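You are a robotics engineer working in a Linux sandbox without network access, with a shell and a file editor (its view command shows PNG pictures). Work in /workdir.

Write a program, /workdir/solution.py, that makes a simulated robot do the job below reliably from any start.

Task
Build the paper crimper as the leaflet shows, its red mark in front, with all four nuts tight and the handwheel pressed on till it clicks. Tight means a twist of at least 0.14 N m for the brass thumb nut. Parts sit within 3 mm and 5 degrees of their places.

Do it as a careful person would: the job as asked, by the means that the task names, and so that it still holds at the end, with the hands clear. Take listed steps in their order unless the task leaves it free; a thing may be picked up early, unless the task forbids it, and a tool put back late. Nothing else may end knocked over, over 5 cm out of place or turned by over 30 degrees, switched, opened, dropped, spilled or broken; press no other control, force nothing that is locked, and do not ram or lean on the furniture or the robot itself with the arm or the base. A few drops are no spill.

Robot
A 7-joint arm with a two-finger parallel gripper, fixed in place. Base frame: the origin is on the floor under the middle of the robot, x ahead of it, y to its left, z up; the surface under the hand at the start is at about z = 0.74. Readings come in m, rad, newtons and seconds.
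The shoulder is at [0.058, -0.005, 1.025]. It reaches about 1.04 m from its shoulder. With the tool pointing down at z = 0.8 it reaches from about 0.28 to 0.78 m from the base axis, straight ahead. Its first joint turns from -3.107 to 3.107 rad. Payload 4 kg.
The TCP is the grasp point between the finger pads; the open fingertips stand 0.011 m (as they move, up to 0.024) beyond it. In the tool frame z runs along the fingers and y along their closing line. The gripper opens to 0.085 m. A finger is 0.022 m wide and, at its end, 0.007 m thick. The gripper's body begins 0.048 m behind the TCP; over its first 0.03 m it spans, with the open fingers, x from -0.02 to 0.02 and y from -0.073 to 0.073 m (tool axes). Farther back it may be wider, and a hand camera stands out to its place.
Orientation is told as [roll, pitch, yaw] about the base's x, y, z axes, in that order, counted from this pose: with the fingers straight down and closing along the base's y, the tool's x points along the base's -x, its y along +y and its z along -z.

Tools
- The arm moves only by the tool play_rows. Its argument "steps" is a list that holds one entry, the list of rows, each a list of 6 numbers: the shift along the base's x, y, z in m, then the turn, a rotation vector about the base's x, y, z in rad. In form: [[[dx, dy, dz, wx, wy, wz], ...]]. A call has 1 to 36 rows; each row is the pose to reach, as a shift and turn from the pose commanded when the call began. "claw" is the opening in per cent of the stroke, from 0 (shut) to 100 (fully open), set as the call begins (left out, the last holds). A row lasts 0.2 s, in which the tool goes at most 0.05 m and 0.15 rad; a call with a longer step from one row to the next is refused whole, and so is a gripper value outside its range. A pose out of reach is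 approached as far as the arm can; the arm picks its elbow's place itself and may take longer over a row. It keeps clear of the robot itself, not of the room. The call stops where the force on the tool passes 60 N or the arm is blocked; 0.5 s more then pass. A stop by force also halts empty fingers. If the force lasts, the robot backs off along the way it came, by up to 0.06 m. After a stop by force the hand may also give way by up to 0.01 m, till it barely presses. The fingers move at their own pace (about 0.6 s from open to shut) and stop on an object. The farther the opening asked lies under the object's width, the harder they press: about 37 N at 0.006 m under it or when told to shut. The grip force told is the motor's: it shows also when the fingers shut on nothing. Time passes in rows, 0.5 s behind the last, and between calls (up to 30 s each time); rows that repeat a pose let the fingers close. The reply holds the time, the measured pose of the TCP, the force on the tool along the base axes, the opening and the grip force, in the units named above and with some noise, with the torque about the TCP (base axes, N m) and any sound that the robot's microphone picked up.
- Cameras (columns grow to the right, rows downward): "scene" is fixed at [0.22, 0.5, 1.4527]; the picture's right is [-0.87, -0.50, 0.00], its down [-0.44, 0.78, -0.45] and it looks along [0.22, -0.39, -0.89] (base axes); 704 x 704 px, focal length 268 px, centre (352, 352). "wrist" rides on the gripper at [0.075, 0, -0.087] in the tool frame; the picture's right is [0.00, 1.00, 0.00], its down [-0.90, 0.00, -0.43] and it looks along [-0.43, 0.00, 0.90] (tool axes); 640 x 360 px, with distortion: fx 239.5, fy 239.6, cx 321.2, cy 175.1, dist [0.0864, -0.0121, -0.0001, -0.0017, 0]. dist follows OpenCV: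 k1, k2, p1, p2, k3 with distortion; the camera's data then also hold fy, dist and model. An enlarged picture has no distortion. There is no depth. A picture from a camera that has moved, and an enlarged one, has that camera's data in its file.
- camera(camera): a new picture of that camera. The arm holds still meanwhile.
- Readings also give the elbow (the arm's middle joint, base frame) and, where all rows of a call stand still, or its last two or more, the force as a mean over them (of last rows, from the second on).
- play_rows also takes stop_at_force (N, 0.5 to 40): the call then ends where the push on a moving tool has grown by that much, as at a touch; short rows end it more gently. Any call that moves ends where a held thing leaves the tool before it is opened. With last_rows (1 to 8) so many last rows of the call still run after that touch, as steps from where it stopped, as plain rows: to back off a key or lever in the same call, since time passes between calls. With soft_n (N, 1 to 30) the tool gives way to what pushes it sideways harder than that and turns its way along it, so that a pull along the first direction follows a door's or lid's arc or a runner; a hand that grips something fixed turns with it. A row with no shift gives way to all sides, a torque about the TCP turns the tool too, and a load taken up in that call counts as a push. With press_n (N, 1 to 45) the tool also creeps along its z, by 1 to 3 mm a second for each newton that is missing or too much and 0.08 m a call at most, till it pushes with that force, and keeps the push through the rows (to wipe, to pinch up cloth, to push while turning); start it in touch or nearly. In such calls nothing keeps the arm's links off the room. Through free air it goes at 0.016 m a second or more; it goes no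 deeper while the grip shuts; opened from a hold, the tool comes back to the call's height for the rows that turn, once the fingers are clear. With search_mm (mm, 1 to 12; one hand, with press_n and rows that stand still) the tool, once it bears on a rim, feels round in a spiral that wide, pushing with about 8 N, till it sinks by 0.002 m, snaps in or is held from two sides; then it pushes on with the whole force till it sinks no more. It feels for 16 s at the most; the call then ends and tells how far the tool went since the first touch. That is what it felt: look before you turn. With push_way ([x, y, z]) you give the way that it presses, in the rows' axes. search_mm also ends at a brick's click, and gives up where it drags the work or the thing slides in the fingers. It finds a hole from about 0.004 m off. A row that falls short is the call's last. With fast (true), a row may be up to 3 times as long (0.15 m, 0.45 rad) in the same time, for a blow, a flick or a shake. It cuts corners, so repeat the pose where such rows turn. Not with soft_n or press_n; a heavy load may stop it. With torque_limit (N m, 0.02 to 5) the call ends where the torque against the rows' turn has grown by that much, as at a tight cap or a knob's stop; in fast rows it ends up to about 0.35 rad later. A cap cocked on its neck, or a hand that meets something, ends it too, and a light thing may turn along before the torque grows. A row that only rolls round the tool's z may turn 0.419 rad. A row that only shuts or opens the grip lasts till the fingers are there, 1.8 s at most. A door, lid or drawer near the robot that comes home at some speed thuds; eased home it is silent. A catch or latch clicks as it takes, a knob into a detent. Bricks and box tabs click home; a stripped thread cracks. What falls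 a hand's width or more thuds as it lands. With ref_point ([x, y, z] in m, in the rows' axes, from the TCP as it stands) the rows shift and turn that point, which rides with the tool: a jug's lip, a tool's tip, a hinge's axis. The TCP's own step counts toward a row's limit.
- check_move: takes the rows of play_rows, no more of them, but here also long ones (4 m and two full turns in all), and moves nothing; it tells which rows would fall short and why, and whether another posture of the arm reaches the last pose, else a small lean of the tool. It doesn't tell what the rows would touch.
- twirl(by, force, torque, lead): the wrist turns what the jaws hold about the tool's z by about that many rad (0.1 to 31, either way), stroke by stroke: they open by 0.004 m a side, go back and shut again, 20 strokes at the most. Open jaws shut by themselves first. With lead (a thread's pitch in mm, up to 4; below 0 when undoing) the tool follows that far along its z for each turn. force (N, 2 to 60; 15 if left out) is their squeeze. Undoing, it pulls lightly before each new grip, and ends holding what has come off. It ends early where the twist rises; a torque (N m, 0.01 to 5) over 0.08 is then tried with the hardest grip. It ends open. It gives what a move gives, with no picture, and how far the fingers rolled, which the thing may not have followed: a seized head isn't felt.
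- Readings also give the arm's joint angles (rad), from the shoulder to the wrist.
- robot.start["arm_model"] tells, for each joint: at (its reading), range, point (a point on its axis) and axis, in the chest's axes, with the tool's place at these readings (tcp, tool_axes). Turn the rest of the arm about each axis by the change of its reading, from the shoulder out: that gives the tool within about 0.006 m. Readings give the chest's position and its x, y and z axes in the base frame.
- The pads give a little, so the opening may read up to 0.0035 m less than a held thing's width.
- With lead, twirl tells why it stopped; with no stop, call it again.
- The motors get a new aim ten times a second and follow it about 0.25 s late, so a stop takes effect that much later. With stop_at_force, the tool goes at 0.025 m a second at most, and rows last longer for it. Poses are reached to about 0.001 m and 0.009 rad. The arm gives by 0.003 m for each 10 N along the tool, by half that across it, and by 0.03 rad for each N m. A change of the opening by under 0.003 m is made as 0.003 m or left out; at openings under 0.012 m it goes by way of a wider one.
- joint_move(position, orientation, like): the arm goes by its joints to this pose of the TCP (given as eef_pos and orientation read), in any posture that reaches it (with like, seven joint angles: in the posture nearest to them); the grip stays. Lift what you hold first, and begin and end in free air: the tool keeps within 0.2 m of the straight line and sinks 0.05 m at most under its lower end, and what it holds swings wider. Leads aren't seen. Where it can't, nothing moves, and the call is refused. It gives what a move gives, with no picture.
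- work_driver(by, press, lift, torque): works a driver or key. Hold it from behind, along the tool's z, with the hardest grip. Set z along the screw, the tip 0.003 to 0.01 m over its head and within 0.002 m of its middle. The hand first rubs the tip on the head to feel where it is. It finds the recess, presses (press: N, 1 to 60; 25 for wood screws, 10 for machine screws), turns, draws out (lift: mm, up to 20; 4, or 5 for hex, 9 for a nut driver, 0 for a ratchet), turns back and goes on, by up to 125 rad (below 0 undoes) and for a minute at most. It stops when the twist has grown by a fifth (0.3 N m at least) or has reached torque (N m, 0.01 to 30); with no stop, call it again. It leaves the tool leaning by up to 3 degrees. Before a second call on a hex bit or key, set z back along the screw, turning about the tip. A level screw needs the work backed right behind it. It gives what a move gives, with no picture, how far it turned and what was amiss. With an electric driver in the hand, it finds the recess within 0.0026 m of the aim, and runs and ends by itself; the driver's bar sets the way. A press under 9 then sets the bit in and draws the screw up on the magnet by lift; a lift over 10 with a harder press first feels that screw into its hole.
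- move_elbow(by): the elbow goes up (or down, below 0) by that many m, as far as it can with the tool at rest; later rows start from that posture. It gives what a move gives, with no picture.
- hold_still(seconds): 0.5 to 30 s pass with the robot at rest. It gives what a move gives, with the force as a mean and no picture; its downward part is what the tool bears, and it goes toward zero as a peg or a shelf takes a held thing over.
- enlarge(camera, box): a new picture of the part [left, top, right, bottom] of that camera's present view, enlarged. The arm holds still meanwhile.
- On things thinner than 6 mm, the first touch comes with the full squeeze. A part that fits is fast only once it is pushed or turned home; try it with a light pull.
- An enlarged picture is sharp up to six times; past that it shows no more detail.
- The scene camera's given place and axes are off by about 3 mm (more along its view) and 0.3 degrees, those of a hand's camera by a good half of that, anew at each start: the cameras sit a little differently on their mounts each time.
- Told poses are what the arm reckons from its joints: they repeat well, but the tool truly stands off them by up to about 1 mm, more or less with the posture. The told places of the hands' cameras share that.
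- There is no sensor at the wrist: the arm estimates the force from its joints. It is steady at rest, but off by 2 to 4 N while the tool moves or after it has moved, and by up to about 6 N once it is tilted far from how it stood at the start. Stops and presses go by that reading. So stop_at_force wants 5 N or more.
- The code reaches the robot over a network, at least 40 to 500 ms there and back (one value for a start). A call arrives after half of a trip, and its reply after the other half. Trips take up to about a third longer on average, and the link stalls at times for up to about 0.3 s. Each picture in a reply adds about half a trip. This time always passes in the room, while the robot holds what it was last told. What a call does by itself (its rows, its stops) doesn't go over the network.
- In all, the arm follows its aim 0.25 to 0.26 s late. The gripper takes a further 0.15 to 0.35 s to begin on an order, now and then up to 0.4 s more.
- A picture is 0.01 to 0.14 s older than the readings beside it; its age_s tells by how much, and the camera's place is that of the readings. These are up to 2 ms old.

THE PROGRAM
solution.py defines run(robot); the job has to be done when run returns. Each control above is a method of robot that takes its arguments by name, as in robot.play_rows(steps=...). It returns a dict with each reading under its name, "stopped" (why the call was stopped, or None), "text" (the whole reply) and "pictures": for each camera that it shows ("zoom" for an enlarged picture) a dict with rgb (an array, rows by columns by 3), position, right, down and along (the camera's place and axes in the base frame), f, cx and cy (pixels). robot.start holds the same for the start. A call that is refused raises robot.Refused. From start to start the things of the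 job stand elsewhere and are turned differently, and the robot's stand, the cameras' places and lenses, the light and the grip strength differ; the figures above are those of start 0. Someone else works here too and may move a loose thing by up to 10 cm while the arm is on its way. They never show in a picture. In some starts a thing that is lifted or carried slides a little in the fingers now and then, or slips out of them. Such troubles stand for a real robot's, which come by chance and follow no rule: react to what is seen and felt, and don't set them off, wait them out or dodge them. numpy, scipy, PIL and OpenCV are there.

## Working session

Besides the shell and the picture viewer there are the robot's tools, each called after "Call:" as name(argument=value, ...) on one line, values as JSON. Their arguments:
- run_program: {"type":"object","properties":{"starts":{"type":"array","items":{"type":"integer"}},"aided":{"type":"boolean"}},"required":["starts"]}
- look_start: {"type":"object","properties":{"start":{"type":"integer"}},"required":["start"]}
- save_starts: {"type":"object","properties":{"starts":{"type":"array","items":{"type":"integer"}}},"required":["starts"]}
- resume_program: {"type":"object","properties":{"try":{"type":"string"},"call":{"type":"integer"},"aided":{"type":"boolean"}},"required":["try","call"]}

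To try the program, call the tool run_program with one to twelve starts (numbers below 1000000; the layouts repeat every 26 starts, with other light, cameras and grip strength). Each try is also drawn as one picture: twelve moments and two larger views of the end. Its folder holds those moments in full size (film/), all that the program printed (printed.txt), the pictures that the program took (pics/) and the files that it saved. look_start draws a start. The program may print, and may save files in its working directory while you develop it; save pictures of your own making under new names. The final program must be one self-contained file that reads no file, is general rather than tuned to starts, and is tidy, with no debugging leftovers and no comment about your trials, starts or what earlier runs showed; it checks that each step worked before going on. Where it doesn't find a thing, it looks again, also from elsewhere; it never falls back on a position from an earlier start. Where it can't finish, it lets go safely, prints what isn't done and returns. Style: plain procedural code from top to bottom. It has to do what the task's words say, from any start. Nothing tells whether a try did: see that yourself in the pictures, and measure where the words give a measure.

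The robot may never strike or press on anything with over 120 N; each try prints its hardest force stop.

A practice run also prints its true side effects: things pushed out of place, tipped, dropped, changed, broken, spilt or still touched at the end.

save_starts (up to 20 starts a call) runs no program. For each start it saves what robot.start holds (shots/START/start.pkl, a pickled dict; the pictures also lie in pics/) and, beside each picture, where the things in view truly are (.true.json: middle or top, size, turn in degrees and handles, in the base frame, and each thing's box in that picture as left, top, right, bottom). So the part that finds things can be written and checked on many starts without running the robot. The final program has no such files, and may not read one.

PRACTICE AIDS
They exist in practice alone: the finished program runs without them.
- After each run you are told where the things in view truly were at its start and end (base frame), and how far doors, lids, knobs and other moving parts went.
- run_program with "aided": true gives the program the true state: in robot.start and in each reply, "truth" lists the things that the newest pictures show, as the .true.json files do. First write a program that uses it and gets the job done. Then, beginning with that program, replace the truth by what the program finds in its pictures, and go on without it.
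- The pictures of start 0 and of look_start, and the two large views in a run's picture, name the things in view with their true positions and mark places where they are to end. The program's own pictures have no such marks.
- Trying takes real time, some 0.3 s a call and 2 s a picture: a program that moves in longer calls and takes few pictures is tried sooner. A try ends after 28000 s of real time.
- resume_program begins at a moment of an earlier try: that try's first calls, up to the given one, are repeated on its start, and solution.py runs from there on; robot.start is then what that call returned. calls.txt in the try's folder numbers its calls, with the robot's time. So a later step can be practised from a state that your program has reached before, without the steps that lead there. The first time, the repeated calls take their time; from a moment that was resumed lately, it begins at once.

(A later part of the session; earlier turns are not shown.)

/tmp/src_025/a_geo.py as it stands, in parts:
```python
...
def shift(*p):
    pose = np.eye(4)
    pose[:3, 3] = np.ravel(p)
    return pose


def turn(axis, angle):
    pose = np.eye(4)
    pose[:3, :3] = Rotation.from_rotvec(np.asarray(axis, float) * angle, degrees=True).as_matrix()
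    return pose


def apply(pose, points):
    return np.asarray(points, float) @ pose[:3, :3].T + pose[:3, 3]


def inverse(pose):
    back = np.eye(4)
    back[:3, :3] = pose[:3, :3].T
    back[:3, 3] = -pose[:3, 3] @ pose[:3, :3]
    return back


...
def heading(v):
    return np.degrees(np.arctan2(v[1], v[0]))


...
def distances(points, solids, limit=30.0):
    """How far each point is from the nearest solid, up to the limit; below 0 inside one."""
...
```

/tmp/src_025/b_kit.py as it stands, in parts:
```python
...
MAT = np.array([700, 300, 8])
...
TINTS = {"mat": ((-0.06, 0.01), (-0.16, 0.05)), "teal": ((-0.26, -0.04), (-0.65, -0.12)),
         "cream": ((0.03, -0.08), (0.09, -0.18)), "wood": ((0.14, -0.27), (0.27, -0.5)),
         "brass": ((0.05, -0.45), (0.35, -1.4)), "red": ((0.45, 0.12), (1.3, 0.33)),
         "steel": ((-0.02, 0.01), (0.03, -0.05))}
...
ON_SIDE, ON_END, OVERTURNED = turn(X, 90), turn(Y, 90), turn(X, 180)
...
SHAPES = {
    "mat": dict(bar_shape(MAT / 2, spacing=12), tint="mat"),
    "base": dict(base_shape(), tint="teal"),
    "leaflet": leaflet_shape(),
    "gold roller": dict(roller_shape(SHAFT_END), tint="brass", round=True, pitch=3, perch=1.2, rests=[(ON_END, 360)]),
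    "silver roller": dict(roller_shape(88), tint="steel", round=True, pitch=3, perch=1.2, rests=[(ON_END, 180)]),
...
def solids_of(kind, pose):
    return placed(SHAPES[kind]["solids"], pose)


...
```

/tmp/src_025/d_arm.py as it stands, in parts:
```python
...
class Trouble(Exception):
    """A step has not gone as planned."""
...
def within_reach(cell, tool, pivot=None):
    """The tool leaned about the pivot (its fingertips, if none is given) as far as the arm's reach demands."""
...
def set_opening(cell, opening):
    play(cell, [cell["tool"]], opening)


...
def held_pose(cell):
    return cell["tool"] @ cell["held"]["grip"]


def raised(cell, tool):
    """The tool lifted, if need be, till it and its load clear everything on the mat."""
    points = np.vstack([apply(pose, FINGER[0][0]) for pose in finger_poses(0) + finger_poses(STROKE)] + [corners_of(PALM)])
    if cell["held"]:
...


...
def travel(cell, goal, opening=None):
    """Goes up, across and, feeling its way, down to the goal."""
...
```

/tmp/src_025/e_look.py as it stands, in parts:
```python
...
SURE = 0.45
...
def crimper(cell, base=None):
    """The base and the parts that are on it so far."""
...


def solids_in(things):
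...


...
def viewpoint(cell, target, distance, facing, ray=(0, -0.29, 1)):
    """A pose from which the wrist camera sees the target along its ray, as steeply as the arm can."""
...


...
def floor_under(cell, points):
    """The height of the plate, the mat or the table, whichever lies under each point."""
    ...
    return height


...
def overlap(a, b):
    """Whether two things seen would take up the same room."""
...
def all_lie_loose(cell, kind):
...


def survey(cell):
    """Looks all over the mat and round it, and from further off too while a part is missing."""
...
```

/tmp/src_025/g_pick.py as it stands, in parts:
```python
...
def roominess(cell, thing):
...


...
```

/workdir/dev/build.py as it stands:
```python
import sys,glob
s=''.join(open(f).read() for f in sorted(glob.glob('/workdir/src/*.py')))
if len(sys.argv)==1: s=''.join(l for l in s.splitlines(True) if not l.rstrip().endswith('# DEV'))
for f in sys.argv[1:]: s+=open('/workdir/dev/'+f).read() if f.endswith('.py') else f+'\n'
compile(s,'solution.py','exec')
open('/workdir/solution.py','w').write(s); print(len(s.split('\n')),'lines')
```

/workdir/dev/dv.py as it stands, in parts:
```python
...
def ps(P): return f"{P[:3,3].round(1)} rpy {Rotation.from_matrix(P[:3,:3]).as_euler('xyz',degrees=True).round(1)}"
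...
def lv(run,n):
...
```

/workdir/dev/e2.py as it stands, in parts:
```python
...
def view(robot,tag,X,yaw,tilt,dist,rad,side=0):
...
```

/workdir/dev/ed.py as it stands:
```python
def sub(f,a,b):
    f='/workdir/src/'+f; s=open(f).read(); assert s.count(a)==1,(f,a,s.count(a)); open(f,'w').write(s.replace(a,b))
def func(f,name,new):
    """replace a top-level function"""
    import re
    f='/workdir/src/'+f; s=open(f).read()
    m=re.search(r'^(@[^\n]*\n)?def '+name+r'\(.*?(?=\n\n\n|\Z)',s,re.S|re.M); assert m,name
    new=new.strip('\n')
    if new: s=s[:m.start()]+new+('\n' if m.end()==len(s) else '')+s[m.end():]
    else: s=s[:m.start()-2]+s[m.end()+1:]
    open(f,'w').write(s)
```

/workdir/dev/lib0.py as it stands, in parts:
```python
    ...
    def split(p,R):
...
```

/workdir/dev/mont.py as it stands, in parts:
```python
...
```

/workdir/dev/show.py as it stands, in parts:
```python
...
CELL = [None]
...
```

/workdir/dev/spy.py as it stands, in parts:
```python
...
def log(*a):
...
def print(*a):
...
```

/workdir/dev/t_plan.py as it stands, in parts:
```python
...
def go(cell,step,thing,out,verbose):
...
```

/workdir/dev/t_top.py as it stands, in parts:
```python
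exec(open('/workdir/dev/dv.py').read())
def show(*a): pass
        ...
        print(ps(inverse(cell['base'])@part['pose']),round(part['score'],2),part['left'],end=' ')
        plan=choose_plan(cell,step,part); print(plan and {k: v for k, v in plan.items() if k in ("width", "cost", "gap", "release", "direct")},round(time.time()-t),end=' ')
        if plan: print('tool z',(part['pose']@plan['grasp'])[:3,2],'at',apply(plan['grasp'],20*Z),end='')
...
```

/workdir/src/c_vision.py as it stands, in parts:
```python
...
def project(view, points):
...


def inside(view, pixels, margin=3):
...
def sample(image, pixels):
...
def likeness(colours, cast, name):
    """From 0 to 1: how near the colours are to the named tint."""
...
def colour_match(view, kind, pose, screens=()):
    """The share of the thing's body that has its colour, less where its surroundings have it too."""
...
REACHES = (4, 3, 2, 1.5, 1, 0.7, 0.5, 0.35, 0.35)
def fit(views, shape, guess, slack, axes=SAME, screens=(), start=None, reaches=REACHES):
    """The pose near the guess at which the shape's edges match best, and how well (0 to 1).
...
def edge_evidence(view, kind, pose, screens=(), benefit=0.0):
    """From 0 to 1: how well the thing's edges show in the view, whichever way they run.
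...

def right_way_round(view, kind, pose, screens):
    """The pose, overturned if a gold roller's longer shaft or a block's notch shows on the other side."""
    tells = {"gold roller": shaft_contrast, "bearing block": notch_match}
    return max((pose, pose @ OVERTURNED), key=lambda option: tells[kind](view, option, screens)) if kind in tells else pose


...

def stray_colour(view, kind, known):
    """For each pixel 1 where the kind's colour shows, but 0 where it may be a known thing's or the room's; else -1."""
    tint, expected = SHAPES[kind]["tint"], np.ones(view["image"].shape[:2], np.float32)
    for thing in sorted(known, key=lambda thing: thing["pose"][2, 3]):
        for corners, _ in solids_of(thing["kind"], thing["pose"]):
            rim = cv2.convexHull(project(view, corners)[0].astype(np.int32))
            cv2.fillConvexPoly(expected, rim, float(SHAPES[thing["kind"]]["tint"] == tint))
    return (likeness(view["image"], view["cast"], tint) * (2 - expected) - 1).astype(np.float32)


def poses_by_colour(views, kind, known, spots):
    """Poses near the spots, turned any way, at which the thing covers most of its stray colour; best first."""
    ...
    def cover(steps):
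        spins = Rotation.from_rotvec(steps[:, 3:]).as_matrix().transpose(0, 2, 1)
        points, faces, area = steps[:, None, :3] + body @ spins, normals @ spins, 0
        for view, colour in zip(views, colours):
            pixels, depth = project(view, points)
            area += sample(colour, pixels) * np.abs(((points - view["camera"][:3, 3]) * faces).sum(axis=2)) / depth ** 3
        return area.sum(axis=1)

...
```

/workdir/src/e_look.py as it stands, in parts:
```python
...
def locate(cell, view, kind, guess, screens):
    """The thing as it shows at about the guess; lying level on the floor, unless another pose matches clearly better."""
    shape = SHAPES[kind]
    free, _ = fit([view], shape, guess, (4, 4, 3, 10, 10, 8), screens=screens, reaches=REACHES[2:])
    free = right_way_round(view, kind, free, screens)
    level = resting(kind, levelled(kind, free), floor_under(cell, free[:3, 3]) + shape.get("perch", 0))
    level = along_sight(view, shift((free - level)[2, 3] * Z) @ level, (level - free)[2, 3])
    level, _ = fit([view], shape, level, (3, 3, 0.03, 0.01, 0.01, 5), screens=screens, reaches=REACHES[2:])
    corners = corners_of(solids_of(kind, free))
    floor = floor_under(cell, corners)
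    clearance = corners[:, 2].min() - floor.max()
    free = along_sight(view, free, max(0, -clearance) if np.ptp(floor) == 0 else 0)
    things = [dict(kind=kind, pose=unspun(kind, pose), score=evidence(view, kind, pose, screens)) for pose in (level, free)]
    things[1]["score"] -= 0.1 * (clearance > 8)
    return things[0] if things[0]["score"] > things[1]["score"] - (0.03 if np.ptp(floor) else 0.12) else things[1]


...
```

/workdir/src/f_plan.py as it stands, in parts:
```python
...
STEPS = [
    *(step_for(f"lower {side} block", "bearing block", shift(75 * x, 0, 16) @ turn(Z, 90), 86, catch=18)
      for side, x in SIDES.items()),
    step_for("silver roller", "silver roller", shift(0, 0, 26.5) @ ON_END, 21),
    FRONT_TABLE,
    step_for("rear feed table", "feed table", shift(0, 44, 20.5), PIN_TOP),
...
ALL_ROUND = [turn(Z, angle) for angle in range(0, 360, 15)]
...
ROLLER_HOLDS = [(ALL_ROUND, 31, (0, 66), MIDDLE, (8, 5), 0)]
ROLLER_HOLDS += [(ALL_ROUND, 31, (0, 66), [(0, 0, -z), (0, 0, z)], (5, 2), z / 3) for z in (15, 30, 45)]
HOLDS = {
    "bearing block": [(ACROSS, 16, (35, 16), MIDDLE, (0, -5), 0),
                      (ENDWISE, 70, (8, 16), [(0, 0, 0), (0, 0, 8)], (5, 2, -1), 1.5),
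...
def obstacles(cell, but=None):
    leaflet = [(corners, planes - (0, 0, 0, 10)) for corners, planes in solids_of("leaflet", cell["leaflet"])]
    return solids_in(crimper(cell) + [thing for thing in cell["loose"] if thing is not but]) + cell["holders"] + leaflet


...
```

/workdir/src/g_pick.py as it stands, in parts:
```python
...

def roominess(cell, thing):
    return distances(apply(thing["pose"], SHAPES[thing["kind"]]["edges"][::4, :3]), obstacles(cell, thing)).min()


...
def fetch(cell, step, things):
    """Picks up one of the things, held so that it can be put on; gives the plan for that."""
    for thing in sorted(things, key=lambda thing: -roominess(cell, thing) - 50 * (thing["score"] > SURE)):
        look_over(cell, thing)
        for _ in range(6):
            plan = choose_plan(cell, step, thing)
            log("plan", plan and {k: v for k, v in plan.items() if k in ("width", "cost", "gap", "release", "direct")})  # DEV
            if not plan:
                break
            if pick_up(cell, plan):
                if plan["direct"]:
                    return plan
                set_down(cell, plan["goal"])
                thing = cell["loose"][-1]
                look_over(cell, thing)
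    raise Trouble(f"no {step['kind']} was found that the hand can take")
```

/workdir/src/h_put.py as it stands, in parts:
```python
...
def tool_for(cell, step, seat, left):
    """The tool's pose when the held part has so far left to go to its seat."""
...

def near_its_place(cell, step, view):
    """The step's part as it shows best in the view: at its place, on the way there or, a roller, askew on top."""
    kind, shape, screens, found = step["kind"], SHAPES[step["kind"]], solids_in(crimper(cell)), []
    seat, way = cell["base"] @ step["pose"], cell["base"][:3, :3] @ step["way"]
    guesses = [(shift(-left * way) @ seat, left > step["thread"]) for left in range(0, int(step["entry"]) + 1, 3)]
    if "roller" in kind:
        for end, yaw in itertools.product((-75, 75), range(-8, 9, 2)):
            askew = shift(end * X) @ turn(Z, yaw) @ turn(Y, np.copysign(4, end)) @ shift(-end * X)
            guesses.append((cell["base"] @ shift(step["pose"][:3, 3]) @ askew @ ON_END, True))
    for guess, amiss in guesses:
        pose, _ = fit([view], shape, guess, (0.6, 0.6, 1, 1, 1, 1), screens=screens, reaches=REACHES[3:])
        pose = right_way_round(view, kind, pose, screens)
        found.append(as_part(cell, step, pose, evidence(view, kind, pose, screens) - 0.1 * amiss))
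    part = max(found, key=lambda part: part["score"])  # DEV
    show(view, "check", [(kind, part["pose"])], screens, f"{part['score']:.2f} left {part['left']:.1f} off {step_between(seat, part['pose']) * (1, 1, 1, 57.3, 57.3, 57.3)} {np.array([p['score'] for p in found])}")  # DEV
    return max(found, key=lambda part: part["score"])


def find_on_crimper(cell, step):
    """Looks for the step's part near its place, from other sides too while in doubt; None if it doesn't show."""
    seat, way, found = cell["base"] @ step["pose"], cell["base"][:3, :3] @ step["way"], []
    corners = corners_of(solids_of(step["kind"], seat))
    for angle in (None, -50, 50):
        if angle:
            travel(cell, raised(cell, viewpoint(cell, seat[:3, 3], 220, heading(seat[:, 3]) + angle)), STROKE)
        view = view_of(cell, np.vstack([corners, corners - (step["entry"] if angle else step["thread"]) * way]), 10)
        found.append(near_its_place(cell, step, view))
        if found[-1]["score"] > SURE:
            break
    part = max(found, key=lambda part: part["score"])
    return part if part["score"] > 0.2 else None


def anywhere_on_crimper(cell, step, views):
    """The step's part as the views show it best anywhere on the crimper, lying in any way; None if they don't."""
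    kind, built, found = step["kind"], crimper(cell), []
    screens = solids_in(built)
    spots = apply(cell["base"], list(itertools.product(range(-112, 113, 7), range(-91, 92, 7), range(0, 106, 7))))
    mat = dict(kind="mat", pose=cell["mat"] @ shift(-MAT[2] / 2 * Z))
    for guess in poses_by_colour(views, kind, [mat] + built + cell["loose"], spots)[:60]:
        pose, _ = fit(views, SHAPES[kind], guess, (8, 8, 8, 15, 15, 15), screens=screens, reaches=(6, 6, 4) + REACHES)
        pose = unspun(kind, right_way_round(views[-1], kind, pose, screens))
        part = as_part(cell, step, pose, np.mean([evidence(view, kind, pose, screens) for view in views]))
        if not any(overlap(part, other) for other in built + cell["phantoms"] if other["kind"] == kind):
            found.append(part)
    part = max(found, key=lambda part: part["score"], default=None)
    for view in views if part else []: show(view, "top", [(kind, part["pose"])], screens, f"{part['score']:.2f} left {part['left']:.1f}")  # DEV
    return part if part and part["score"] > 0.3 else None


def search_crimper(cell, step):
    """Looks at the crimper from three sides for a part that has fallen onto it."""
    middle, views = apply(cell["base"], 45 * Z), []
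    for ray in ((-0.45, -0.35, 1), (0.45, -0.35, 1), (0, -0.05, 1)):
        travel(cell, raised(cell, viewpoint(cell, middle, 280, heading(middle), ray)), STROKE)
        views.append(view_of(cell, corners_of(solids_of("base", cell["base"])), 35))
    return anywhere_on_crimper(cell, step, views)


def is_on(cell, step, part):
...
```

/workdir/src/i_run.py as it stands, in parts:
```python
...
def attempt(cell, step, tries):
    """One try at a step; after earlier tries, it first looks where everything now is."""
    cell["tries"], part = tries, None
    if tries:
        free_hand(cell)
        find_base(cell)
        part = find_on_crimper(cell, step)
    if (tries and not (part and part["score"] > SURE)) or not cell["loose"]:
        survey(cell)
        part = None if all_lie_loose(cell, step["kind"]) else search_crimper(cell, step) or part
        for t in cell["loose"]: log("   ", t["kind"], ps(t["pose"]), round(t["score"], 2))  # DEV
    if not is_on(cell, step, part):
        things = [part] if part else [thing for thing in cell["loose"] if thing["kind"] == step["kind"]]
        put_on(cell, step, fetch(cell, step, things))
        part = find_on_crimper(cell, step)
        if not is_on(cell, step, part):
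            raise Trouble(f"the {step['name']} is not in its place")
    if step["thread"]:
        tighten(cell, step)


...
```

View /tmp/a.png

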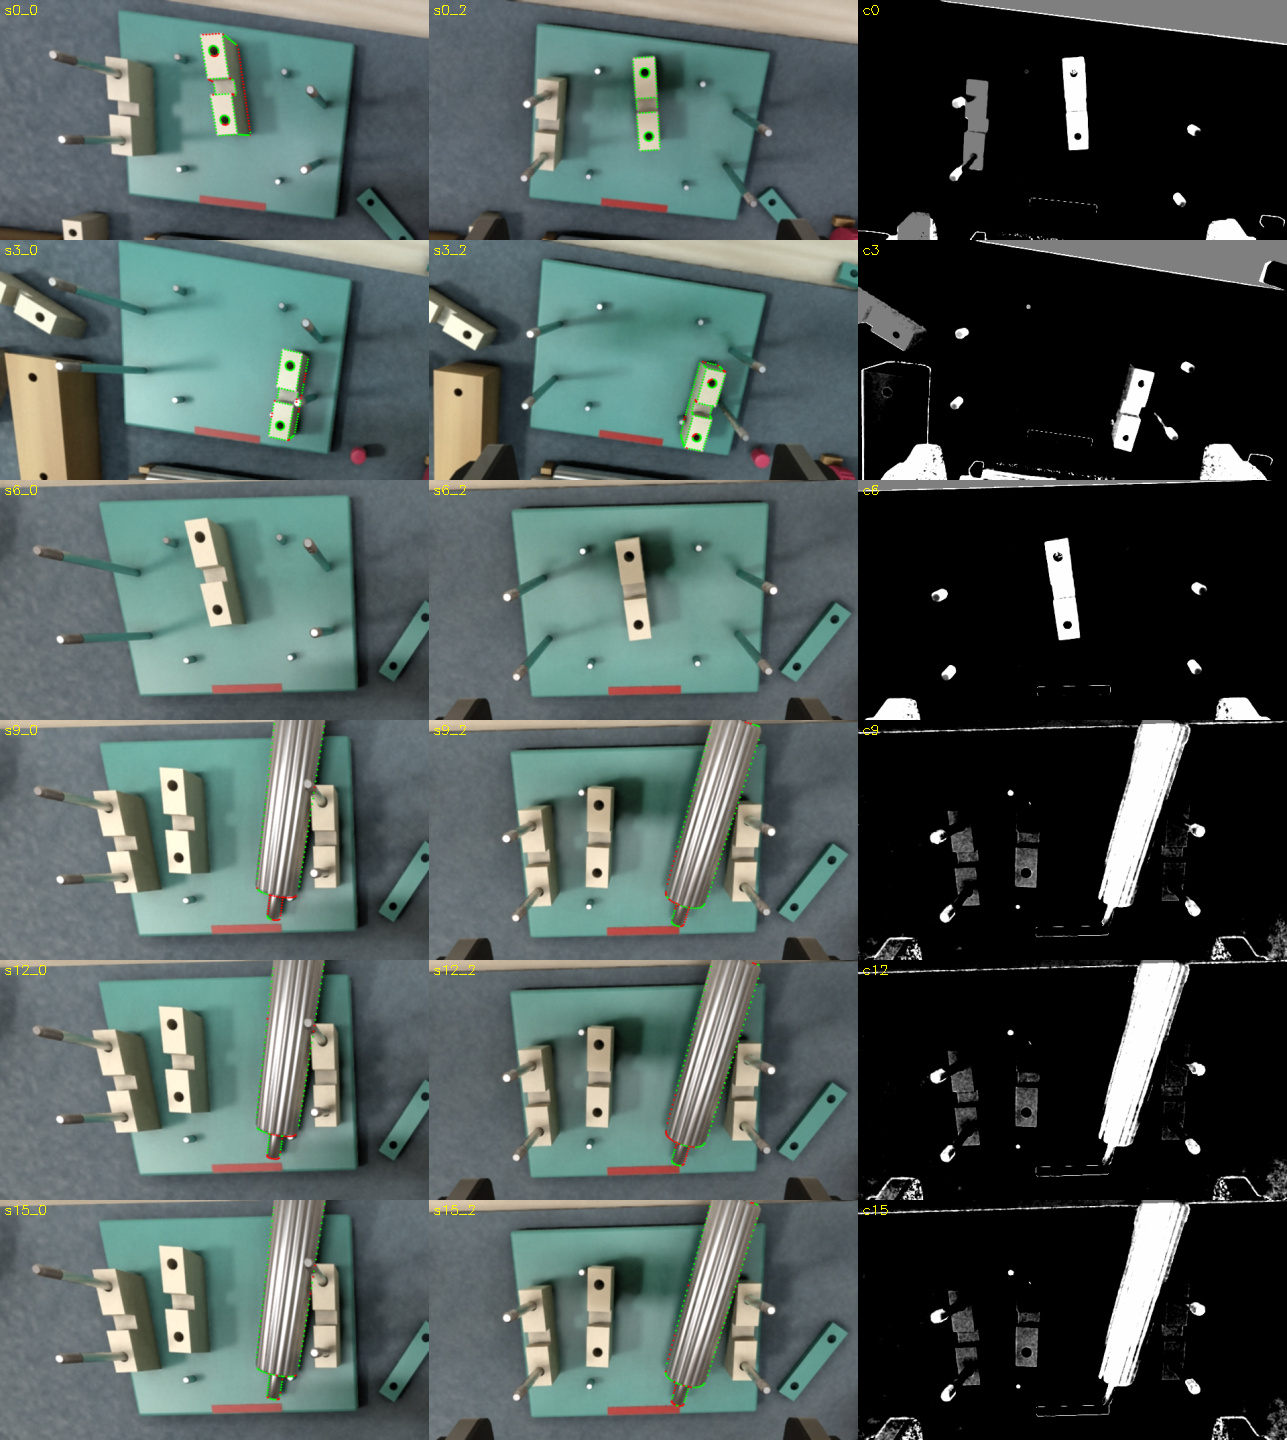

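```bash
cd /workdir; python3 - <<'EOF'
import sys; sys.path.insert(0,'/workdir/dev')
from ed import *
func('c_vision.py','stray_colour','''def stray_colour(view, kind, known):
    """For each pixel, how much nearer it is to the kind's colour than to that of the known thing or the table there."""
    names = list(TINTS)
    expected = np.full(view["image"].shape[:2], names.index("cream"), np.uint8)
    for thing in sorted(known, key=lambda thing: thing["pose"][2, 3]):
        for corners, _ in solids_of(thing["kind"], thing["pose"]):
            rim = cv2.convexHull(project(view, corners)[0].astype(np.int32))
            cv2.fillConvexPoly(expected, rim, names.index(SHAPES[thing["kind"]]["tint"]))
    likes = [likeness(view["image"], view["cast"], name) for name in names]
    return (likes[names.index(SHAPES[kind]["tint"])] - np.choose(expected, likes)).astype(np.float32)
''')
EOF
sed -i 's/        plan=choose_plan(cell,step,part); print/        plan=None if os.environ.get("NOPLAN") else choose_plan(cell,step,part); print/; s/^fs=\[\]/import os; fs=[]/' dev/t_top.py
NOPLAN=1 python3 dev/t_top.py 026_start2:13 026_start3:8 026_start4:8 026_start4:34 026_start4:60;  cp runs/026_start3/v052_look.jpg /tmp/b.jpg
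```

```text
026_start2:13 bearing block 14 [-0.4 24.8 16.6] rpy [  0.1   0.2 -79.4] 0.55 inf None 14 
026_start3:8 bearing block 13 [ 55.6 -25.2  16.2] rpy [  0.3  -0.  -94.2] 0.7 inf None 13 
026_start4:8 bearing block 11 
026_start4:34 silver roller 10 [49.4 24.9 21.6] rpy [ 0.  84.7 75.1] 0.51 inf None 10 
026_start4:60 silver roller 11 [49.3 24.9 22.8] rpy [ 0.  83.6 75.3] 0.62 inf None 11 
```

View /tmp/a.png

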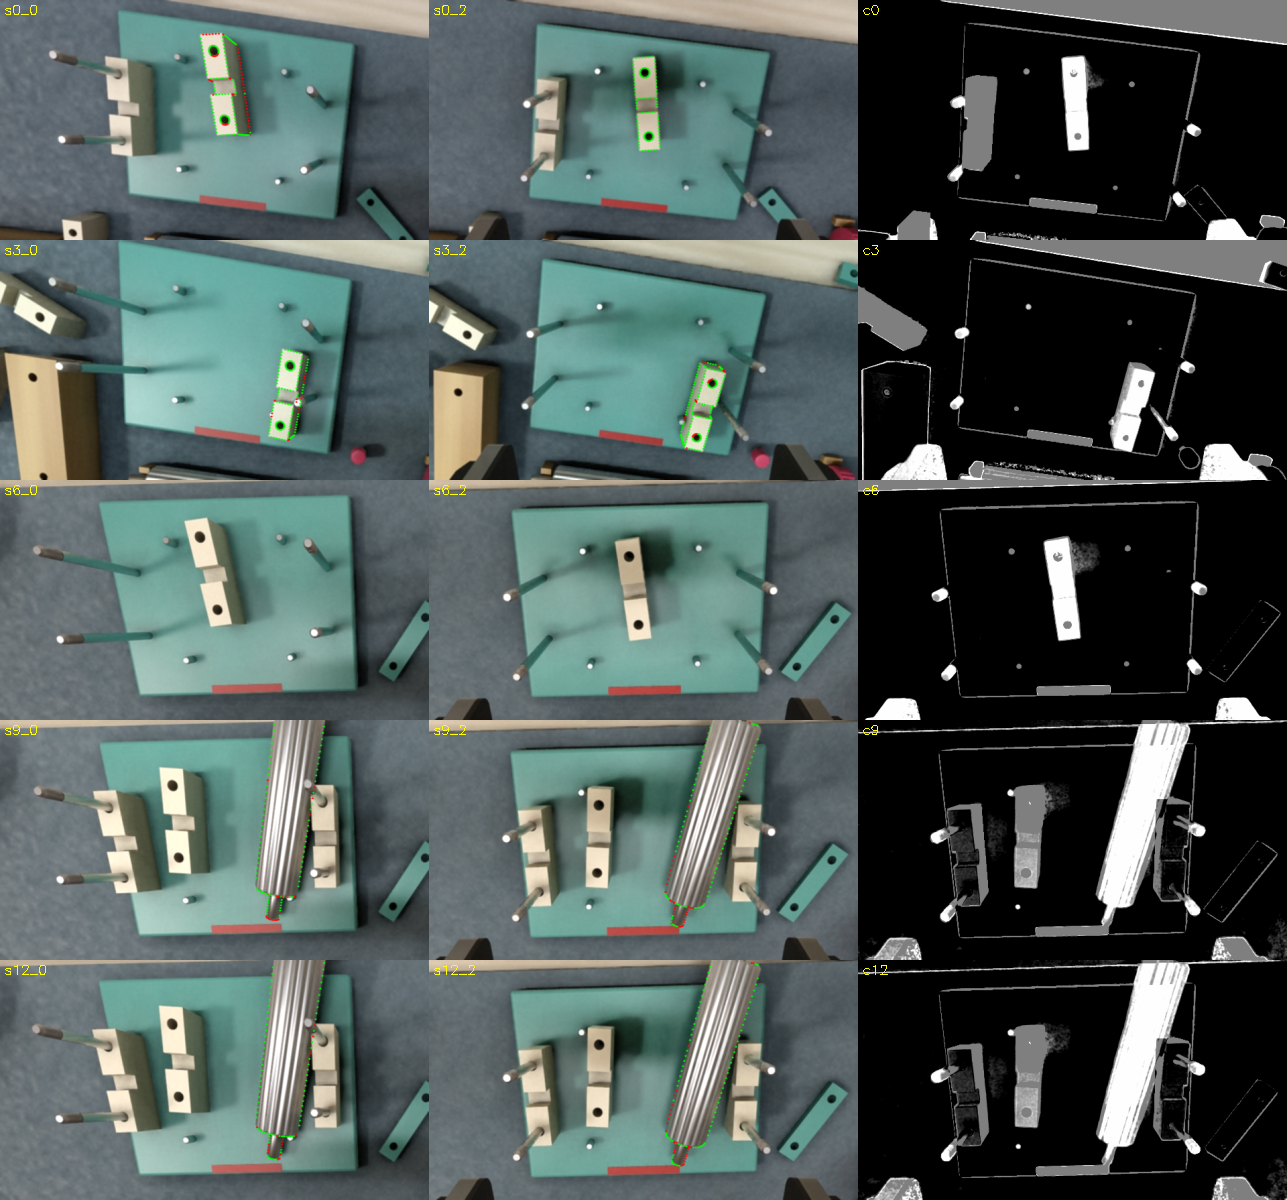

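View /tmp/b.jpg

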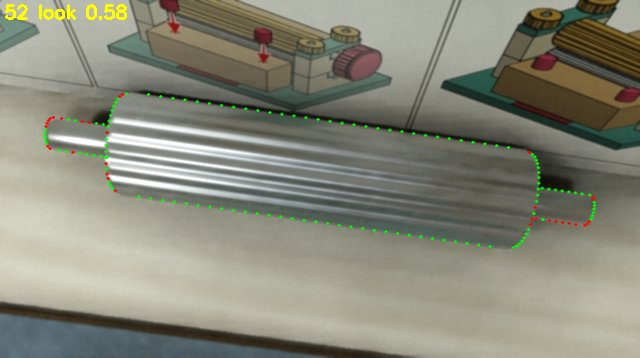

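```bash
cd /workdir; cat > /tmp/t.py <<'EOF'
exec(open('/workdir/dev/dv.py').read())
ds=[lv('026_start4',8+i) for i in range(3)]; views=[d['view'] for d in ds]
cell=ds[0]['cell']; cell['built']=STEPS[:len(cell['built'])]; kind='bearing block'; built=crimper(cell); screens=solids_in(built)
mat = dict(kind="mat", pose=cell["mat"] @ shift(-MAT[2] / 2 * Z))
spots = apply(cell["base"], list(itertools.product(range(-112, 113, 7), range(-91, 92, 7), range(0, 106, 7))))
B=inverse(cell['base'])
for g in poses_by_colour(views, kind, [mat] + built + cell["loose"], spots)[:60:3]:
    p,m=fit(views, SHAPES[kind], g, (8, 8, 8, 15, 15, 15), screens=screens, reaches=(6, 6, 4) + REACHES)
    print(ps(B@g),'->',ps(B@p),round(m,2),[(round(edge_evidence(v,kind,p,screens),2),round(colour_match(v,kind,p,screens),2)) for v in views])
p,m=fit(views, SHAPES[kind], cell['base']@shift(-6,17.6,16)@turn(Z,95.7), (8, 8, 8, 15, 15, 15), screens=screens, reaches=(6, 6, 4) + REACHES)
print(ps(B@p),m,[(round(edge_evidence(v,kind,p,screens),2),round(colour_match(v,kind,p,screens),2)) for v in views])
EOF
python3 /tmp/t.py | sed 's/np.float..//g'
```

```text
[-71.8 113.8 136.7] rpy [ 68.  -35.4 111.6] -> [-71.8 111.1 136.4] rpy [ 68.7 -36.6 101.6] 0.41 [((0.0), 0.0), ((0.0), 0.0), ((0.09), 0.0)]
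[-72.5 104.9 140.6] rpy [-48.8  48.7 -59. ] -> [-74.3 105.7 141.5] rpy [-53.6  49.5 -62.9] 0.42 [((0.0), 0.0), ((0.0), 0.0), ((0.11), 0.0)]
[-71.3 100.3 136.9] rpy [ 66.2 -41.6 117.6] -> [-68.8  98.4 134.8] rpy [ 68.3 -42.6 114.1] 0.15 [((0.0), 0.0), ((0.0), 0.0), ((0.1), (0.5))]
[-68.9 115.4 129.1] rpy [149.3  29.8 -75.3] -> [-68.6 113.2 128.8] rpy [147.   19.8 -68.9] 0.42 [((0.0), 0.0), ((0.0), 0.0), ((0.1), 0.0)]
[-67.2 114.  123.3] rpy [-63.7  47.8 -55.1] -> [-67.2 114.  123.3] rpy [-63.7  47.8 -55.1] 0.0 [((0.0), 0.0), ((0.0), 0.0), ((0.0), 0.0)]
[-64.5 107.8 122.7] rpy [ 67.2 -48.4 121.4] -> [-65.4 107.9 123. ] rpy [ 69.  -51.8 105.7] 0.41 [((0.0), 0.0), ((0.0), 0.0), ((0.12), 0.0)]
[-64.7 111.8 119.5] rpy [ 70.5 -34.8 111.4] -> [-65.7 112.5 119.9] rpy [ 72.3 -37.4  99.9] 0.41 [((0.0), 0.0), ((0.0), 0.0), ((0.11), 0.0)]
[-69.4  96.  134.4] rpy [-36.7  45.  -57.8] -> [-70.1  97.6 134.9] rpy [-31.6  41.5 -52.3] 0.15 [((0.0), 0.0), ((0.0), 0.0), ((0.08), (0.33))]
[-62.3 122.3 108.9] rpy [ 67.9 -44.7 115.5] -> [-62.3 122.3 108.9] rpy [ 67.9 -44.7 115.5] 0.0 [((0.0), 0.0), ((0.0), 0.0), ((0.0), 0.0)]
[-65.3 122.2 120.1] rpy [-135.6  -30.7  113.8] -> [-65.3 122.2 120.1] rpy [-135.6  -30.7  113.8] 0.0 [((0.0), 0.0), ((0.0), 0.0), ((0.0), 0.0)]
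[-61.5 114.6 109.4] rpy [ 69.9 -37.2 110.6] -> [-62.1 113.3 109.5] rpy [ 71.2 -38.3 100.5] 0.4 [((0.0), 0.0), ((0.0), 0.0), ((0.08), 0.0)]
[-62.6 115.  115.1] rpy [125.1 -33.2  99.5] -> [-63.2 116.7 115.4] rpy [127.9 -30.1 104.6] 0.11 [((0.0), 0.0), ((0.0), 0.0), ((0.16), 0.0)]
[-62.1 100.6 121.1] rpy [-78.7 -43.3 118.2] -> [-60.7 101.8 120.7] rpy [-72.5 -42.5 113.1] 0.08 [((0.0), 0.0), ((0.0), 0.0), ((0.1), (0.43))]
[-57.8 120.8 108.4] rpy [108.2  29.2 -83. ] -> [-57.8 120.8 108.4] rpy [108.2  29.2 -83. ] 0.0 [((0.0), 0.0), ((0.0), 0.0), ((0.0), 0.0)]
[-58.1 113.3 108.4] rpy [-84.  -41.9 118. ] -> [-59.2 113.8 108.8] rpy [-82.9 -42.3 115.7] 0.08 [((0.0), 0.0), ((0.0), 0.0), ((0.12), 0.0)]
[-63.2 114.6 119. ] rpy [ 68.5  27.4 -79.3] -> [-63.3 114.9 119. ] rpy [ 66.6  20.8 -96.6] 0.4 [((0.0), 0.0), ((0.0), 0.0), ((0.04), 0.0)]
[-64.1  92.9 123.7] rpy [-41.7  13.5 -77.7] -> [-64.7  97.1 123.5] rpy [-44.   16.7 -81.3] 0.11 [((0.0), 0.0), ((0.0), 0.0), ((0.12), (0.0))]
[-59.5 111.4 105.7] rpy [ 95.8 -31.4 102.3] -> [-58.8 115.1 106. ] rpy [ 97.  -31.7  86.9] 0.4 [((0.0), 0.0), ((0.0), 0.0), ((0.05), 0.0)]
[-61.4 102.2 113.7] rpy [ 97.2 -39.8 104.4] -> [-58.9 102.9 112.6] rpy [ 92.6 -38.9  93.8] 0.22 [((0.0), 0.0), ((0.0), 0.0), ((0.13), (0.45))]
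[-58.  117.   97.5] rpy [ 63.1 -29.9 108. ] -> [-57.  115.3  97. ] rpy [ 61.6 -32.1 103.7] 0.4 [((0.0), 0.0), ((0.0), 0.0), ((0.08), 0.0)]
[-5.  16.7 16.6] rpy [-0.5  0.1 96. ] 0.7405184322597739 [((0.76), (0.51)), ((0.74), (0.54)), ((0.39), (0.97))]
```

```bash
cd /workdir; python3 - <<'EOF'
import sys; sys.path.insert(0,'/workdir/dev')
from ed import *
sub('c_vision.py','''            area += sample(colour, pixels) * np.abs(((points - view["camera"][:3, 3]) * faces).sum(axis=2)) / depth ** 3
''','''            size = np.abs(((points - view["camera"][:3, 3]) * faces).sum(axis=2)) / depth ** 3
            area += sample(colour, pixels) * inside(view, pixels) * size
''')
EOF
NOPLAN=1 python3 dev/t_top.py 026_start2:13 026_start3:8 026_start4:8 026_start4:34 026_start4:60; grep -n "F=" runs/025_start135/log.txt | grep -A3 -B1 "g=.*" | awk '/silver/{print}' | head -3; awk '/===== silver roller/{f=1} f{print} /===== front/{exit}' runs/025_start135/log.txt | grep -o "F=\[[^]]*\] M=\[[^]]*\] w=[0-9.]* g=[0-9.]*" | head -20
```

```text
026_start2:13 bearing block 14 [-0.4 24.8 16.6] rpy [ -0.1  -0.2 100.6] 0.55 inf None 14 
026_start3:8 bearing block 14 [ 55.6 -25.1  16.2] rpy [  0.3  -0.  -94.2] 0.7 inf None 14 
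026_start4:8 bearing block 13 [-5.  16.7 16.6] rpy [179.5   0.1  96. ] 0.54 inf None 13 
026_start4:34 silver roller 13 [49.5 25.4 23.9] rpy [-180.    83.4   75.1] 0.53 inf None 13 
026_start4:60 silver roller 13 [49.4 25.  22.3] rpy [ 0.  84.1 75. ] 0.61 inf None 13 
F=[-1.4, -0.2, 0.2] M=[-0.06, -0.18, -0.1] w=84.8 g=0.0
F=[-0.9, -0.4, 0.9] M=[0.0, -0.12, -0.05] w=44.7 g=0.1
F=[-0.2, 0.6, 2.4] M=[-0.18, -0.07, 0.0] w=44.7 g=0.0
F=[0.2, 0.0, 3.0] M=[-0.07, 0.02, 0.15] w=44.7 g=0.1
F=[-0.8, -0.4, 1.7] M=[0.01, -0.21, 0.01] w=44.7 g=0.0
F=[-0.6, -0.1, 2.5] M=[0.04, -0.1, 0.07] w=44.7 g=0.0
F=[0.1, 2.5, 1.6] M=[0.03, 0.07, -0.05] w=30.7 g=30.5
F=[-0.7, -0.6, -3.2] M=[0.07, -0.15, -0.05] w=30.7 g=29.9
F=[-0.9, -1.2, -1.2] M=[0.16, -0.11, -0.06] w=30.7 g=30.4
F=[-2.8, -0.5, -1.7] M=[-0.01, -0.36, 0.04] w=30.7 g=30.2
F=[-0.7, 0.6, -1.2] M=[-0.13, 0.08, -0.02] w=30.7 g=30.2
F=[-0.6, 0.2, -0.6] M=[-0.04, -0.13, 0.14] w=30.7 g=30.2
F=[-2.2, -0.1, -1.8] M=[-0.02, -0.42, -0.02] w=30.7 g=30.2
F=[-1.4, 0.8, -1.8] M=[-0.16, -0.17, 0.05] w=30.7 g=29.9
F=[-0.7, -0.4, -1.7] M=[0.12, -0.09, 0.12] w=30.7 g=30.0
F=[-0.7, -0.8, -0.8] M=[0.2, 0.02, -0.01] w=30.7 g=30.1
F=[-0.1, -0.7, 0.6] M=[0.2, 0.03, 0.04] w=38.7 g=0.1
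F=[-1.6, 1.0, -2.0] M=[-0.29, -0.28, -0.21] w=38.7 g=0.1
F=[-1.6, 0.6, 1.0] M=[-0.07, -0.25, -0.08] w=38.7 g=0.0
```

```bash
cd /workdir; python3 - <<'EOF'
import sys; sys.path.insert(0,'/workdir/dev')
from ed import *
func('c_vision.py','right_way_round','''def right_way_round(views, kind, pose, screens):
    """The pose, overturned if a gold roller's longer shaft or a block's notch shows on the other side."""
    tell = {"gold roller": shaft_contrast, "bearing block": notch_match}.get(kind)
    return max((pose, pose @ OVERTURNED), key=lambda option: sum(tell(view, option, screens) for view in views)) if tell else pose
''')
sub('e_look.py','right_way_round(view, kind, free, screens)','right_way_round([view], kind, free, screens)')
sub('h_put.py','right_way_round(view, kind, pose, screens)','right_way_round([view], kind, pose, screens)')
sub('h_put.py','right_way_round(views[-1], kind, pose, screens)','right_way_round(views, kind, pose, screens)')
sub('h_put.py','viewpoint(cell, middle, 280, heading(middle), ray)','viewpoint(cell, middle, 280, heading(middle) + (-30, 0, 30)[cell["tries"] % 3], ray)')
sub('f_plan.py','''for z in (15, 30, 45)]
''','''for z in (15, 30, 45)]
ROLLER_HOLDS += [(ALL_ROUND, 10, (0, 9), [(0, 0, -80), (0, 0, 80)], (5, 2), 18)]
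''')
sub('g_pick.py','''    """Picks up one of the things, held so that it can be put on; gives the plan for that."""
    for thing in sorted(things, key=lambda thing: -roominess(cell, thing) - 50 * (thing["score"] > SURE)):
''','''    """Picks up one of the things, held so that it can be put on; gives the plan for that."""
    for thing in sorted(things, key=lambda thing: -preference(cell, thing)):
''')
func('g_pick.py','roominess','''def preference(cell, thing):
    """Things are taken first if they lie on the base, then if they showed surely, then if there is room round them."""
    room = distances(apply(thing["pose"], SHAPES[thing["kind"]]["edges"][::4, :3]), obstacles(cell, thing)).min()
    return 100 * (floor_under(cell, thing["pose"][:3, 3]) > cell["mat"][2, 3]) + 50 * (thing["score"] > SURE) + room
''')
sub('i_run.py','''        part = find_on_crimper(cell, step)
    if (tries and not (part and part["score"] > SURE)) or not cell["loose"]:
        survey(cell)
        part = None if all_lie_loose(cell, step["kind"]) else search_crimper(cell, step) or part
''','''        part = find_on_crimper(cell, step)
        part = part if score_of(part) > SURE else max(part, search_crimper(cell, step), key=score_of)
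    if (tries and score_of(part) <= SURE) or not cell["loose"]:
        survey(cell)
        part = None if all_lie_loose(cell, step["kind"]) else part
''')
sub('i_run.py','''    if not is_on(cell, step, part):
        things =''','''    if not is_on(cell, step, part):
        cell["loose"] = [thing for thing in cell["loose"] if not (part and overlap(thing, part))]
        things =''')
sub('h_put.py','''def near_its_place(''','''def score_of(part):
    return part["score"] if part else 0


def near_its_place(''')
sub('h_put.py','''        if found[-1]["score"] > SURE:
            break
    part = max(found, key=lambda part: part["score"])
    return part if part["score"] > 0.2 else None''','''        if found[-1]["score"] > SURE:
            break
    part = max(found, key=score_of)
    return part if part["score"] > 0.2 else None''')
sub('h_put.py','''    return max(found, key=lambda part: part["score"])
''','''    return max(found, key=score_of)
''')
sub('h_put.py','''    part = max(found, key=lambda part: part["score"], default=None)
''','''    part = max(found, key=score_of, default=None)
''')
sub('h_put.py','return part if part and part["score"] > 0.3 else None','return part if score_of(part) > 0.3 else None')
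EOF
NOPLAN=1 python3 dev/t_top.py 026_start4:8 & python3 dev/t_plan.py 026_start3:52; wait; sed -i 's/planes - (0, 0, 0, 10)/planes - (0, 0, 0, 6)/' src/f_plan.py;  python3 dev/t_plan.py 026_start3:52; python3 - <<'EOF'
exec(open('/workdir/dev/dv.py').read())
d=lv('026_start3',52); print(ps(inverse(d['cell']['leaflet'])@d['items'][0][1]), distances(d['items'][0][1][None,:3,3],solids_of('leaflet',d['cell']['leaflet'])))
EOF
```

```text
026_start4:8 bearing block 16 [-5.  16.7 16.4] rpy [-0.6  0.3 96.1] 0.51 inf None 16 
[-26.8 -19.1  16. ] rpy [124.1  90.  124.1] [23.07]Traceback (most recent call last):
  File "/workdir/dev/t_plan.py", line 19, in <module>
    go(cell,STEPS[len(cell['built'])],thing,out,True)
    ~~^^^^^^^^^^^^^^^^^^^^^^^^^^^^^^^^^^^^^^^^^^^^^^^
  File "/workdir/dev/t_plan.py", line 7, in go
    t0=time.time(); p=choose_plan(cell,step,thing)
                      ~~~~~~~~~~~^^^^^^^^^^^^^^^^^
  File "/workdir/src/f_plan.py", line 199, in choose_plan
    direct = plan_for(cell, thing, thing["pose"], seats, 3)
  File "/workdir/src/f_plan.py", line 150, in plan_for
    options = grasps(thing["kind"])
  File "/workdir/src/f_plan.py", line 75, in grasps
    bite = min(16, fingertip(width) - touched[np.abs(touched[:, 0]) < 10, 2].min())
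                                      ~~~~~~~~~~~~~~~~~~~~~~~~~~~~~~~~~~~~~~~~~~^^
    return umr_minimum(a, axis, None, out, keepdims, initial, where)
ValueError: zero-size array to reduction operation minimum which has no identity
Traceback (most recent call last):
  File "/workdir/dev/t_plan.py", line 19, in <module>
    go(cell,STEPS[len(cell['built'])],thing,out,True)
    ~~^^^^^^^^^^^^^^^^^^^^^^^^^^^^^^^^^^^^^^^^^^^^^^^
  File "/workdir/dev/t_plan.py", line 7, in go
    t0=time.time(); p=choose_plan(cell,step,thing)
                      ~~~~~~~~~~~^^^^^^^^^^^^^^^^^
  File "/workdir/src/f_plan.py", line 199, in choose_plan
    direct = plan_for(cell, thing, thing["pose"], seats, 3)
  File "/workdir/src/f_plan.py", line 150, in plan_for
    options = grasps(thing["kind"])
  File "/workdir/src/f_plan.py", line 75, in grasps
    bite = min(16, fingertip(width) - touched[np.abs(touched[:, 0]) < 10, 2].min())
                                      ~~~~~~~~~~~~~~~~~~~~~~~~~~~~~~~~~~~~~~~~~~^^
ValueError: zero-size array to reduction operation minimum which has no identity
```

```bash
cd /workdir; sed -i 's/planes - (0, 0, 0, 6)/planes - (0, 0, 0, 10)/; s/(ALL_ROUND, 10, (0, 9), \[(0, 0, -80), (0, 0, 80)\], (5, 2), 18)/(ALL_ROUND, 10, (0, 88), [(0, 0, -80), (0, 0, 80)], (6, 4), 18)/' src/f_plan.py; python3 dev/t_plan.py 026_start3:52 & python3 dev/t_top.py 026_start4:34; wait; ls /tmp/cell*.pkl | head -3
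```

```text
026_start4:34 silver roller 13 [49.5 25.4 23.9] rpy [-180.    83.4   75.1] 0.53 inf {'width': 31, 'cost': np.float64(18.18060892697134), 'gap': 7, 'release': 8, 'direct': False} 56 tool z [-0.05 -0.03 -1.  ] at [  1.36   0.   -29.76]
START 026_start3:52 
   silver roller: c31 w10 gap7/8 tilt 30+0/5 wind 62/-19 tip -3 SETDOWN up=-0 (192s)
   silver roller: c4 w31 gap14/8 tilt 0+0/0 wind -24/76 tip 18  (0s)
/tmp/cell0.pkl
/tmp/cell1.pkl
/tmp/cell11.pkl
```

```bash
cd /workdir; cat > /tmp/tp.py <<'EOF'
exec(open('/workdir/dev/t_plan.py').read().split("if __name__")[0])
for run in sys.argv[1:]:
    d=lv(run,1); cell=d['cell']; cell['built']=[]; out=[]; T=time.time()
    for step in STEPS:
        go(cell,step,[t for t in cell['loose'] if t['kind']==step['kind']][0],out,False)
        cell['built'].append(step)
    print('START',run,round(time.time()-T),'\n   '.join(['']+out),flush=True)
EOF
python3 /tmp/tp.py 025_start135 025_start137 025_start141 & python3 /tmp/tp.py 025_start143 025_start145 025_start151; wait
```

```text
START 025_start143 15 
   right cap: c12 w70 gap14/8 tilt 25+0/25 wind -75/-74 tip 70  (7s)
START 025_start135 30 
   left peg: c7 w14 gap14/8 tilt 0+0/0 wind 79/28 tip 49  (18s)
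START 025_start145 17 
START 025_start137 34 
   left cap: NONE (13s) [768.9 240.9 745.6] rpy [38.5 -1.3 42.2]
   right cap: NONE (11s) [768.9 240.9 745.6] rpy [38.5 -1.3 42.2]
START 025_start151 32 
   left cap: c4 w70 gap14/8 tilt 6+0/5 wind 11/2 tip -8 SETDOWN up=0 (4s)
   left cap: c11 w70 gap14/8 tilt 30+0/27 wind 1/-104 tip -7 SETDOWN up=-1 (19s)
   left cap: c7 w70 gap14/8 tilt 0+0/0 wind -88/-87 tip 67  (1s)
START 025_start141 12 
```

```bash
cd /workdir; grep -n "bearing cap" runs/025_start151/log.txt | head -8 | cut -c1-170; grep -n "plan" runs/025_start151/log.txt | sed -n 8,14p | cut -c1-150; sed 's#/workdir/src/#/tmp/src_025/#' dev/dv.py > /tmp/dv_old.py; sed "s#exec(open('/workdir/dev/t_plan.py').read()#exec(open('/workdir/dev/t_plan.py').read().replace('/workdir/dev/dv.py','/tmp/dv_old.py')#" /tmp/tp.py > /tmp/tp_old.py; python3 /tmp/tp_old.py 025_start151 025_start135
```

```text
34:[   205]     bearing cap [620.88 343.66 748.06] rpy [101.2   1.  -48.1] 0.72
35:[   205]     bearing cap [515.46 353.18 750.83] rpy [-0.  -0.  44.8] 0.67
329:[   713] v046 look [('bearing cap', '[619.55 342.27 746.83] rpy [ 90.    0.  -48.1]')] 0.77 moved [-1.33 -1.4  -1.23]
334:[   725] v047 look [('bearing cap', '[619.12 341.92 746.82] rpy [ 90.   -0.  -48.1]')] 0.66 moved [-0.44 -0.35 -0.  ]
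343:[   744] v048 grip [('bearing cap', '[ 81.25 533.62 774.79] rpy [89.4  0.   0.2]')] 0.65 #6 change [ 0.05 -0.02 -0.31  0.07 -0.65 -0.13]
351:[   759] v049 look [('bearing cap', '[ 81.06 534.97 754.83] rpy [90.   0.  -0.4]')] 0.87 moved [ 0.    0.66 -0.11]
356:[   803] v050 look [('bearing cap', '[ 80.92 533.72 755.57] rpy [89.7 -0.7  1.2]')] 0.68 moved [-0.14 -1.24  0.74]
368:[   834] v051 grip [('bearing cap', '[ 81.95 532.98 774.92] rpy [-179.5    0.2 -120. ]')] 0.68 #0 change [ 0.16 -0.09  0.11  0.03  0.39  0.11]
294:[   646] plan {'width': 31, 'cost': np.float64(5.151747437283122), 'gap': 14, 'release': 8, 'direct': True}
330:[   716] plan {'width': 70, 'cost': np.float64(3.477071222303241), 'gap': 14, 'release': 8, 'direct': False}
352:[   781] plan {'width': 70, 'cost': np.float64(21.93881386160513), 'gap': 14, 'release': 8, 'direct': False}
421:[   913] plan {'width': 70, 'cost': np.float64(6.257977682438165), 'gap': 14, 'release': 8, 'direct': True}
454:[   977] plan {'width': 70, 'cost': np.float64(6.324234597781471), 'gap': 14, 'release': 8, 'direct': True}
490:[  1048] plan {'width': 22, 'cost': np.float64(4.049059460977499), 'gap': 14, 'release': 8, 'direct': True}
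542:[  1727] plan {'width': 22, 'cost': np.float64(4.3946564158704975), 'gap': 14, 'release': 8, 'direct': True}
START 025_start151 35 
   left cap: c4 w70 gap14/8 tilt 6+0/5 wind 11/2 tip -8 SETDOWN up=0 (3s)
   left cap: c22 w70 gap14/8 tilt 35+0/55 wind 1/-138 tip -3 SETDOWN up=-1 (21s)
   left cap: c6 w70 gap14/8 tilt 0+0/0 wind 62/-87 tip 67  (1s)
START 025_start135 29 
   left peg: c7 w14 gap14/8 tilt 0+0/0 wind 79/28 tip 49  (16s)
```

```bash
cd /workdir; for d in runs/026_* runs/025_*; do echo $d $(tail -1 $d/log.txt | cut -c1-9) $(stat -c %y $d/cp_0.pkl $d/log.txt $d/film.png | cut -c12-19); done
```

```text
runs/026_start1 [ 5569] 00:06:50 01:39:05 00:00:00
runs/026_start2 [ 2293] 00:06:49 00:44:30 00:00:00
runs/026_start3 [ 2295] 00:06:47 00:44:32 00:00:00
runs/026_start4 [ 1690] 00:06:47 00:34:27 00:00:00
runs/025_start135 [ 3583] 22:53:47 23:52:56 00:00:00
runs/025_start137 [ 3331] 22:54:50 23:49:36 00:00:00
runs/025_start141 [ 3083] 22:53:46 23:44:37 00:00:00
runs/025_start143 [ 3386] 22:53:43 23:49:38 00:00:00
runs/025_start145 [ 3100] 22:54:20 23:45:14 00:00:00
runs/025_start146 [ 3259] 22:54:13 23:47:55 00:00:00
runs/025_start147 [ 3400] 22:54:15 23:50:16 00:00:00
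runs/025_start148 [ 3599] 22:54:47 23:54:03 00:00:00
runs/025_start149 [ 3557] 22:54:28 23:53:16 00:00:00
runs/025_start150 [ 1621] 22:53:47 23:20:14 00:00:00
runs/025_start151 [ 3826] 22:54:17 23:57:26 00:00:00
runs/025_start154 [ 3511] 22:54:49 23:52:38 00:00:00
```

```bash
cd /workdir; cat > dev/e16.py <<'EOF'
_put_on = put_on
_dropped = set()
def put_on(cell, step, plan):
    i = len(cell["built"])
    if "drops" not in cell:
        seed = int(abs(cell["robot"].start["eef_pos"][1]) * 1e4 + abs(cell["mat"][0, 3]))
        cell["rng"] = r = np.random.default_rng(seed)
        cell["drops"] = {int(r.choice(c)) for c in ([0, 1, 3, 4], [3, 4, 5, 6], [5, 6, 7, 8, 9], [8, 9, 10], [10, 11])}
        log("DROPS", sorted(cell["drops"]))
    if i in cell["drops"] and i not in _dropped:
        _dropped.add(i); r = cell["rng"]
        seat = shift(-step["short"] * Z) @ inverse(cell["base"]) @ plan["goal"]
        seat = shift(r.uniform(-80, 80), r.uniform(-60, 60), 40) @ turn(Z, r.uniform(-25, 25)) @ shift(-seat[:3, 3]) @ seat
        travel(cell, within_reach(cell, raised(cell, tool_for(cell, step, seat, 0))))
        log("DROP", step["name"], ps(inverse(cell["base"]) @ held_pose(cell)))
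        set_opening(cell, cell["held"]["width"] + 12)
        raise Trouble("dropped on purpose")
    if _t.time() - _T0 > 3300 or i >= max(cell["drops"]): 
        cell["quit"] = True; raise SystemError
    _put_on(cell, step, plan)
_persist = persist
def persist(action, ways):
    return _persist(action, list(ways)[:4])
_run = run
def run(robot):
    try: _run(robot)
    except SystemError: print("experiment over at", len(CELL[0]["built"]))
EOF
python3 dev/build.py spy.py show.py e16.py
```

```text
1917 lines
```

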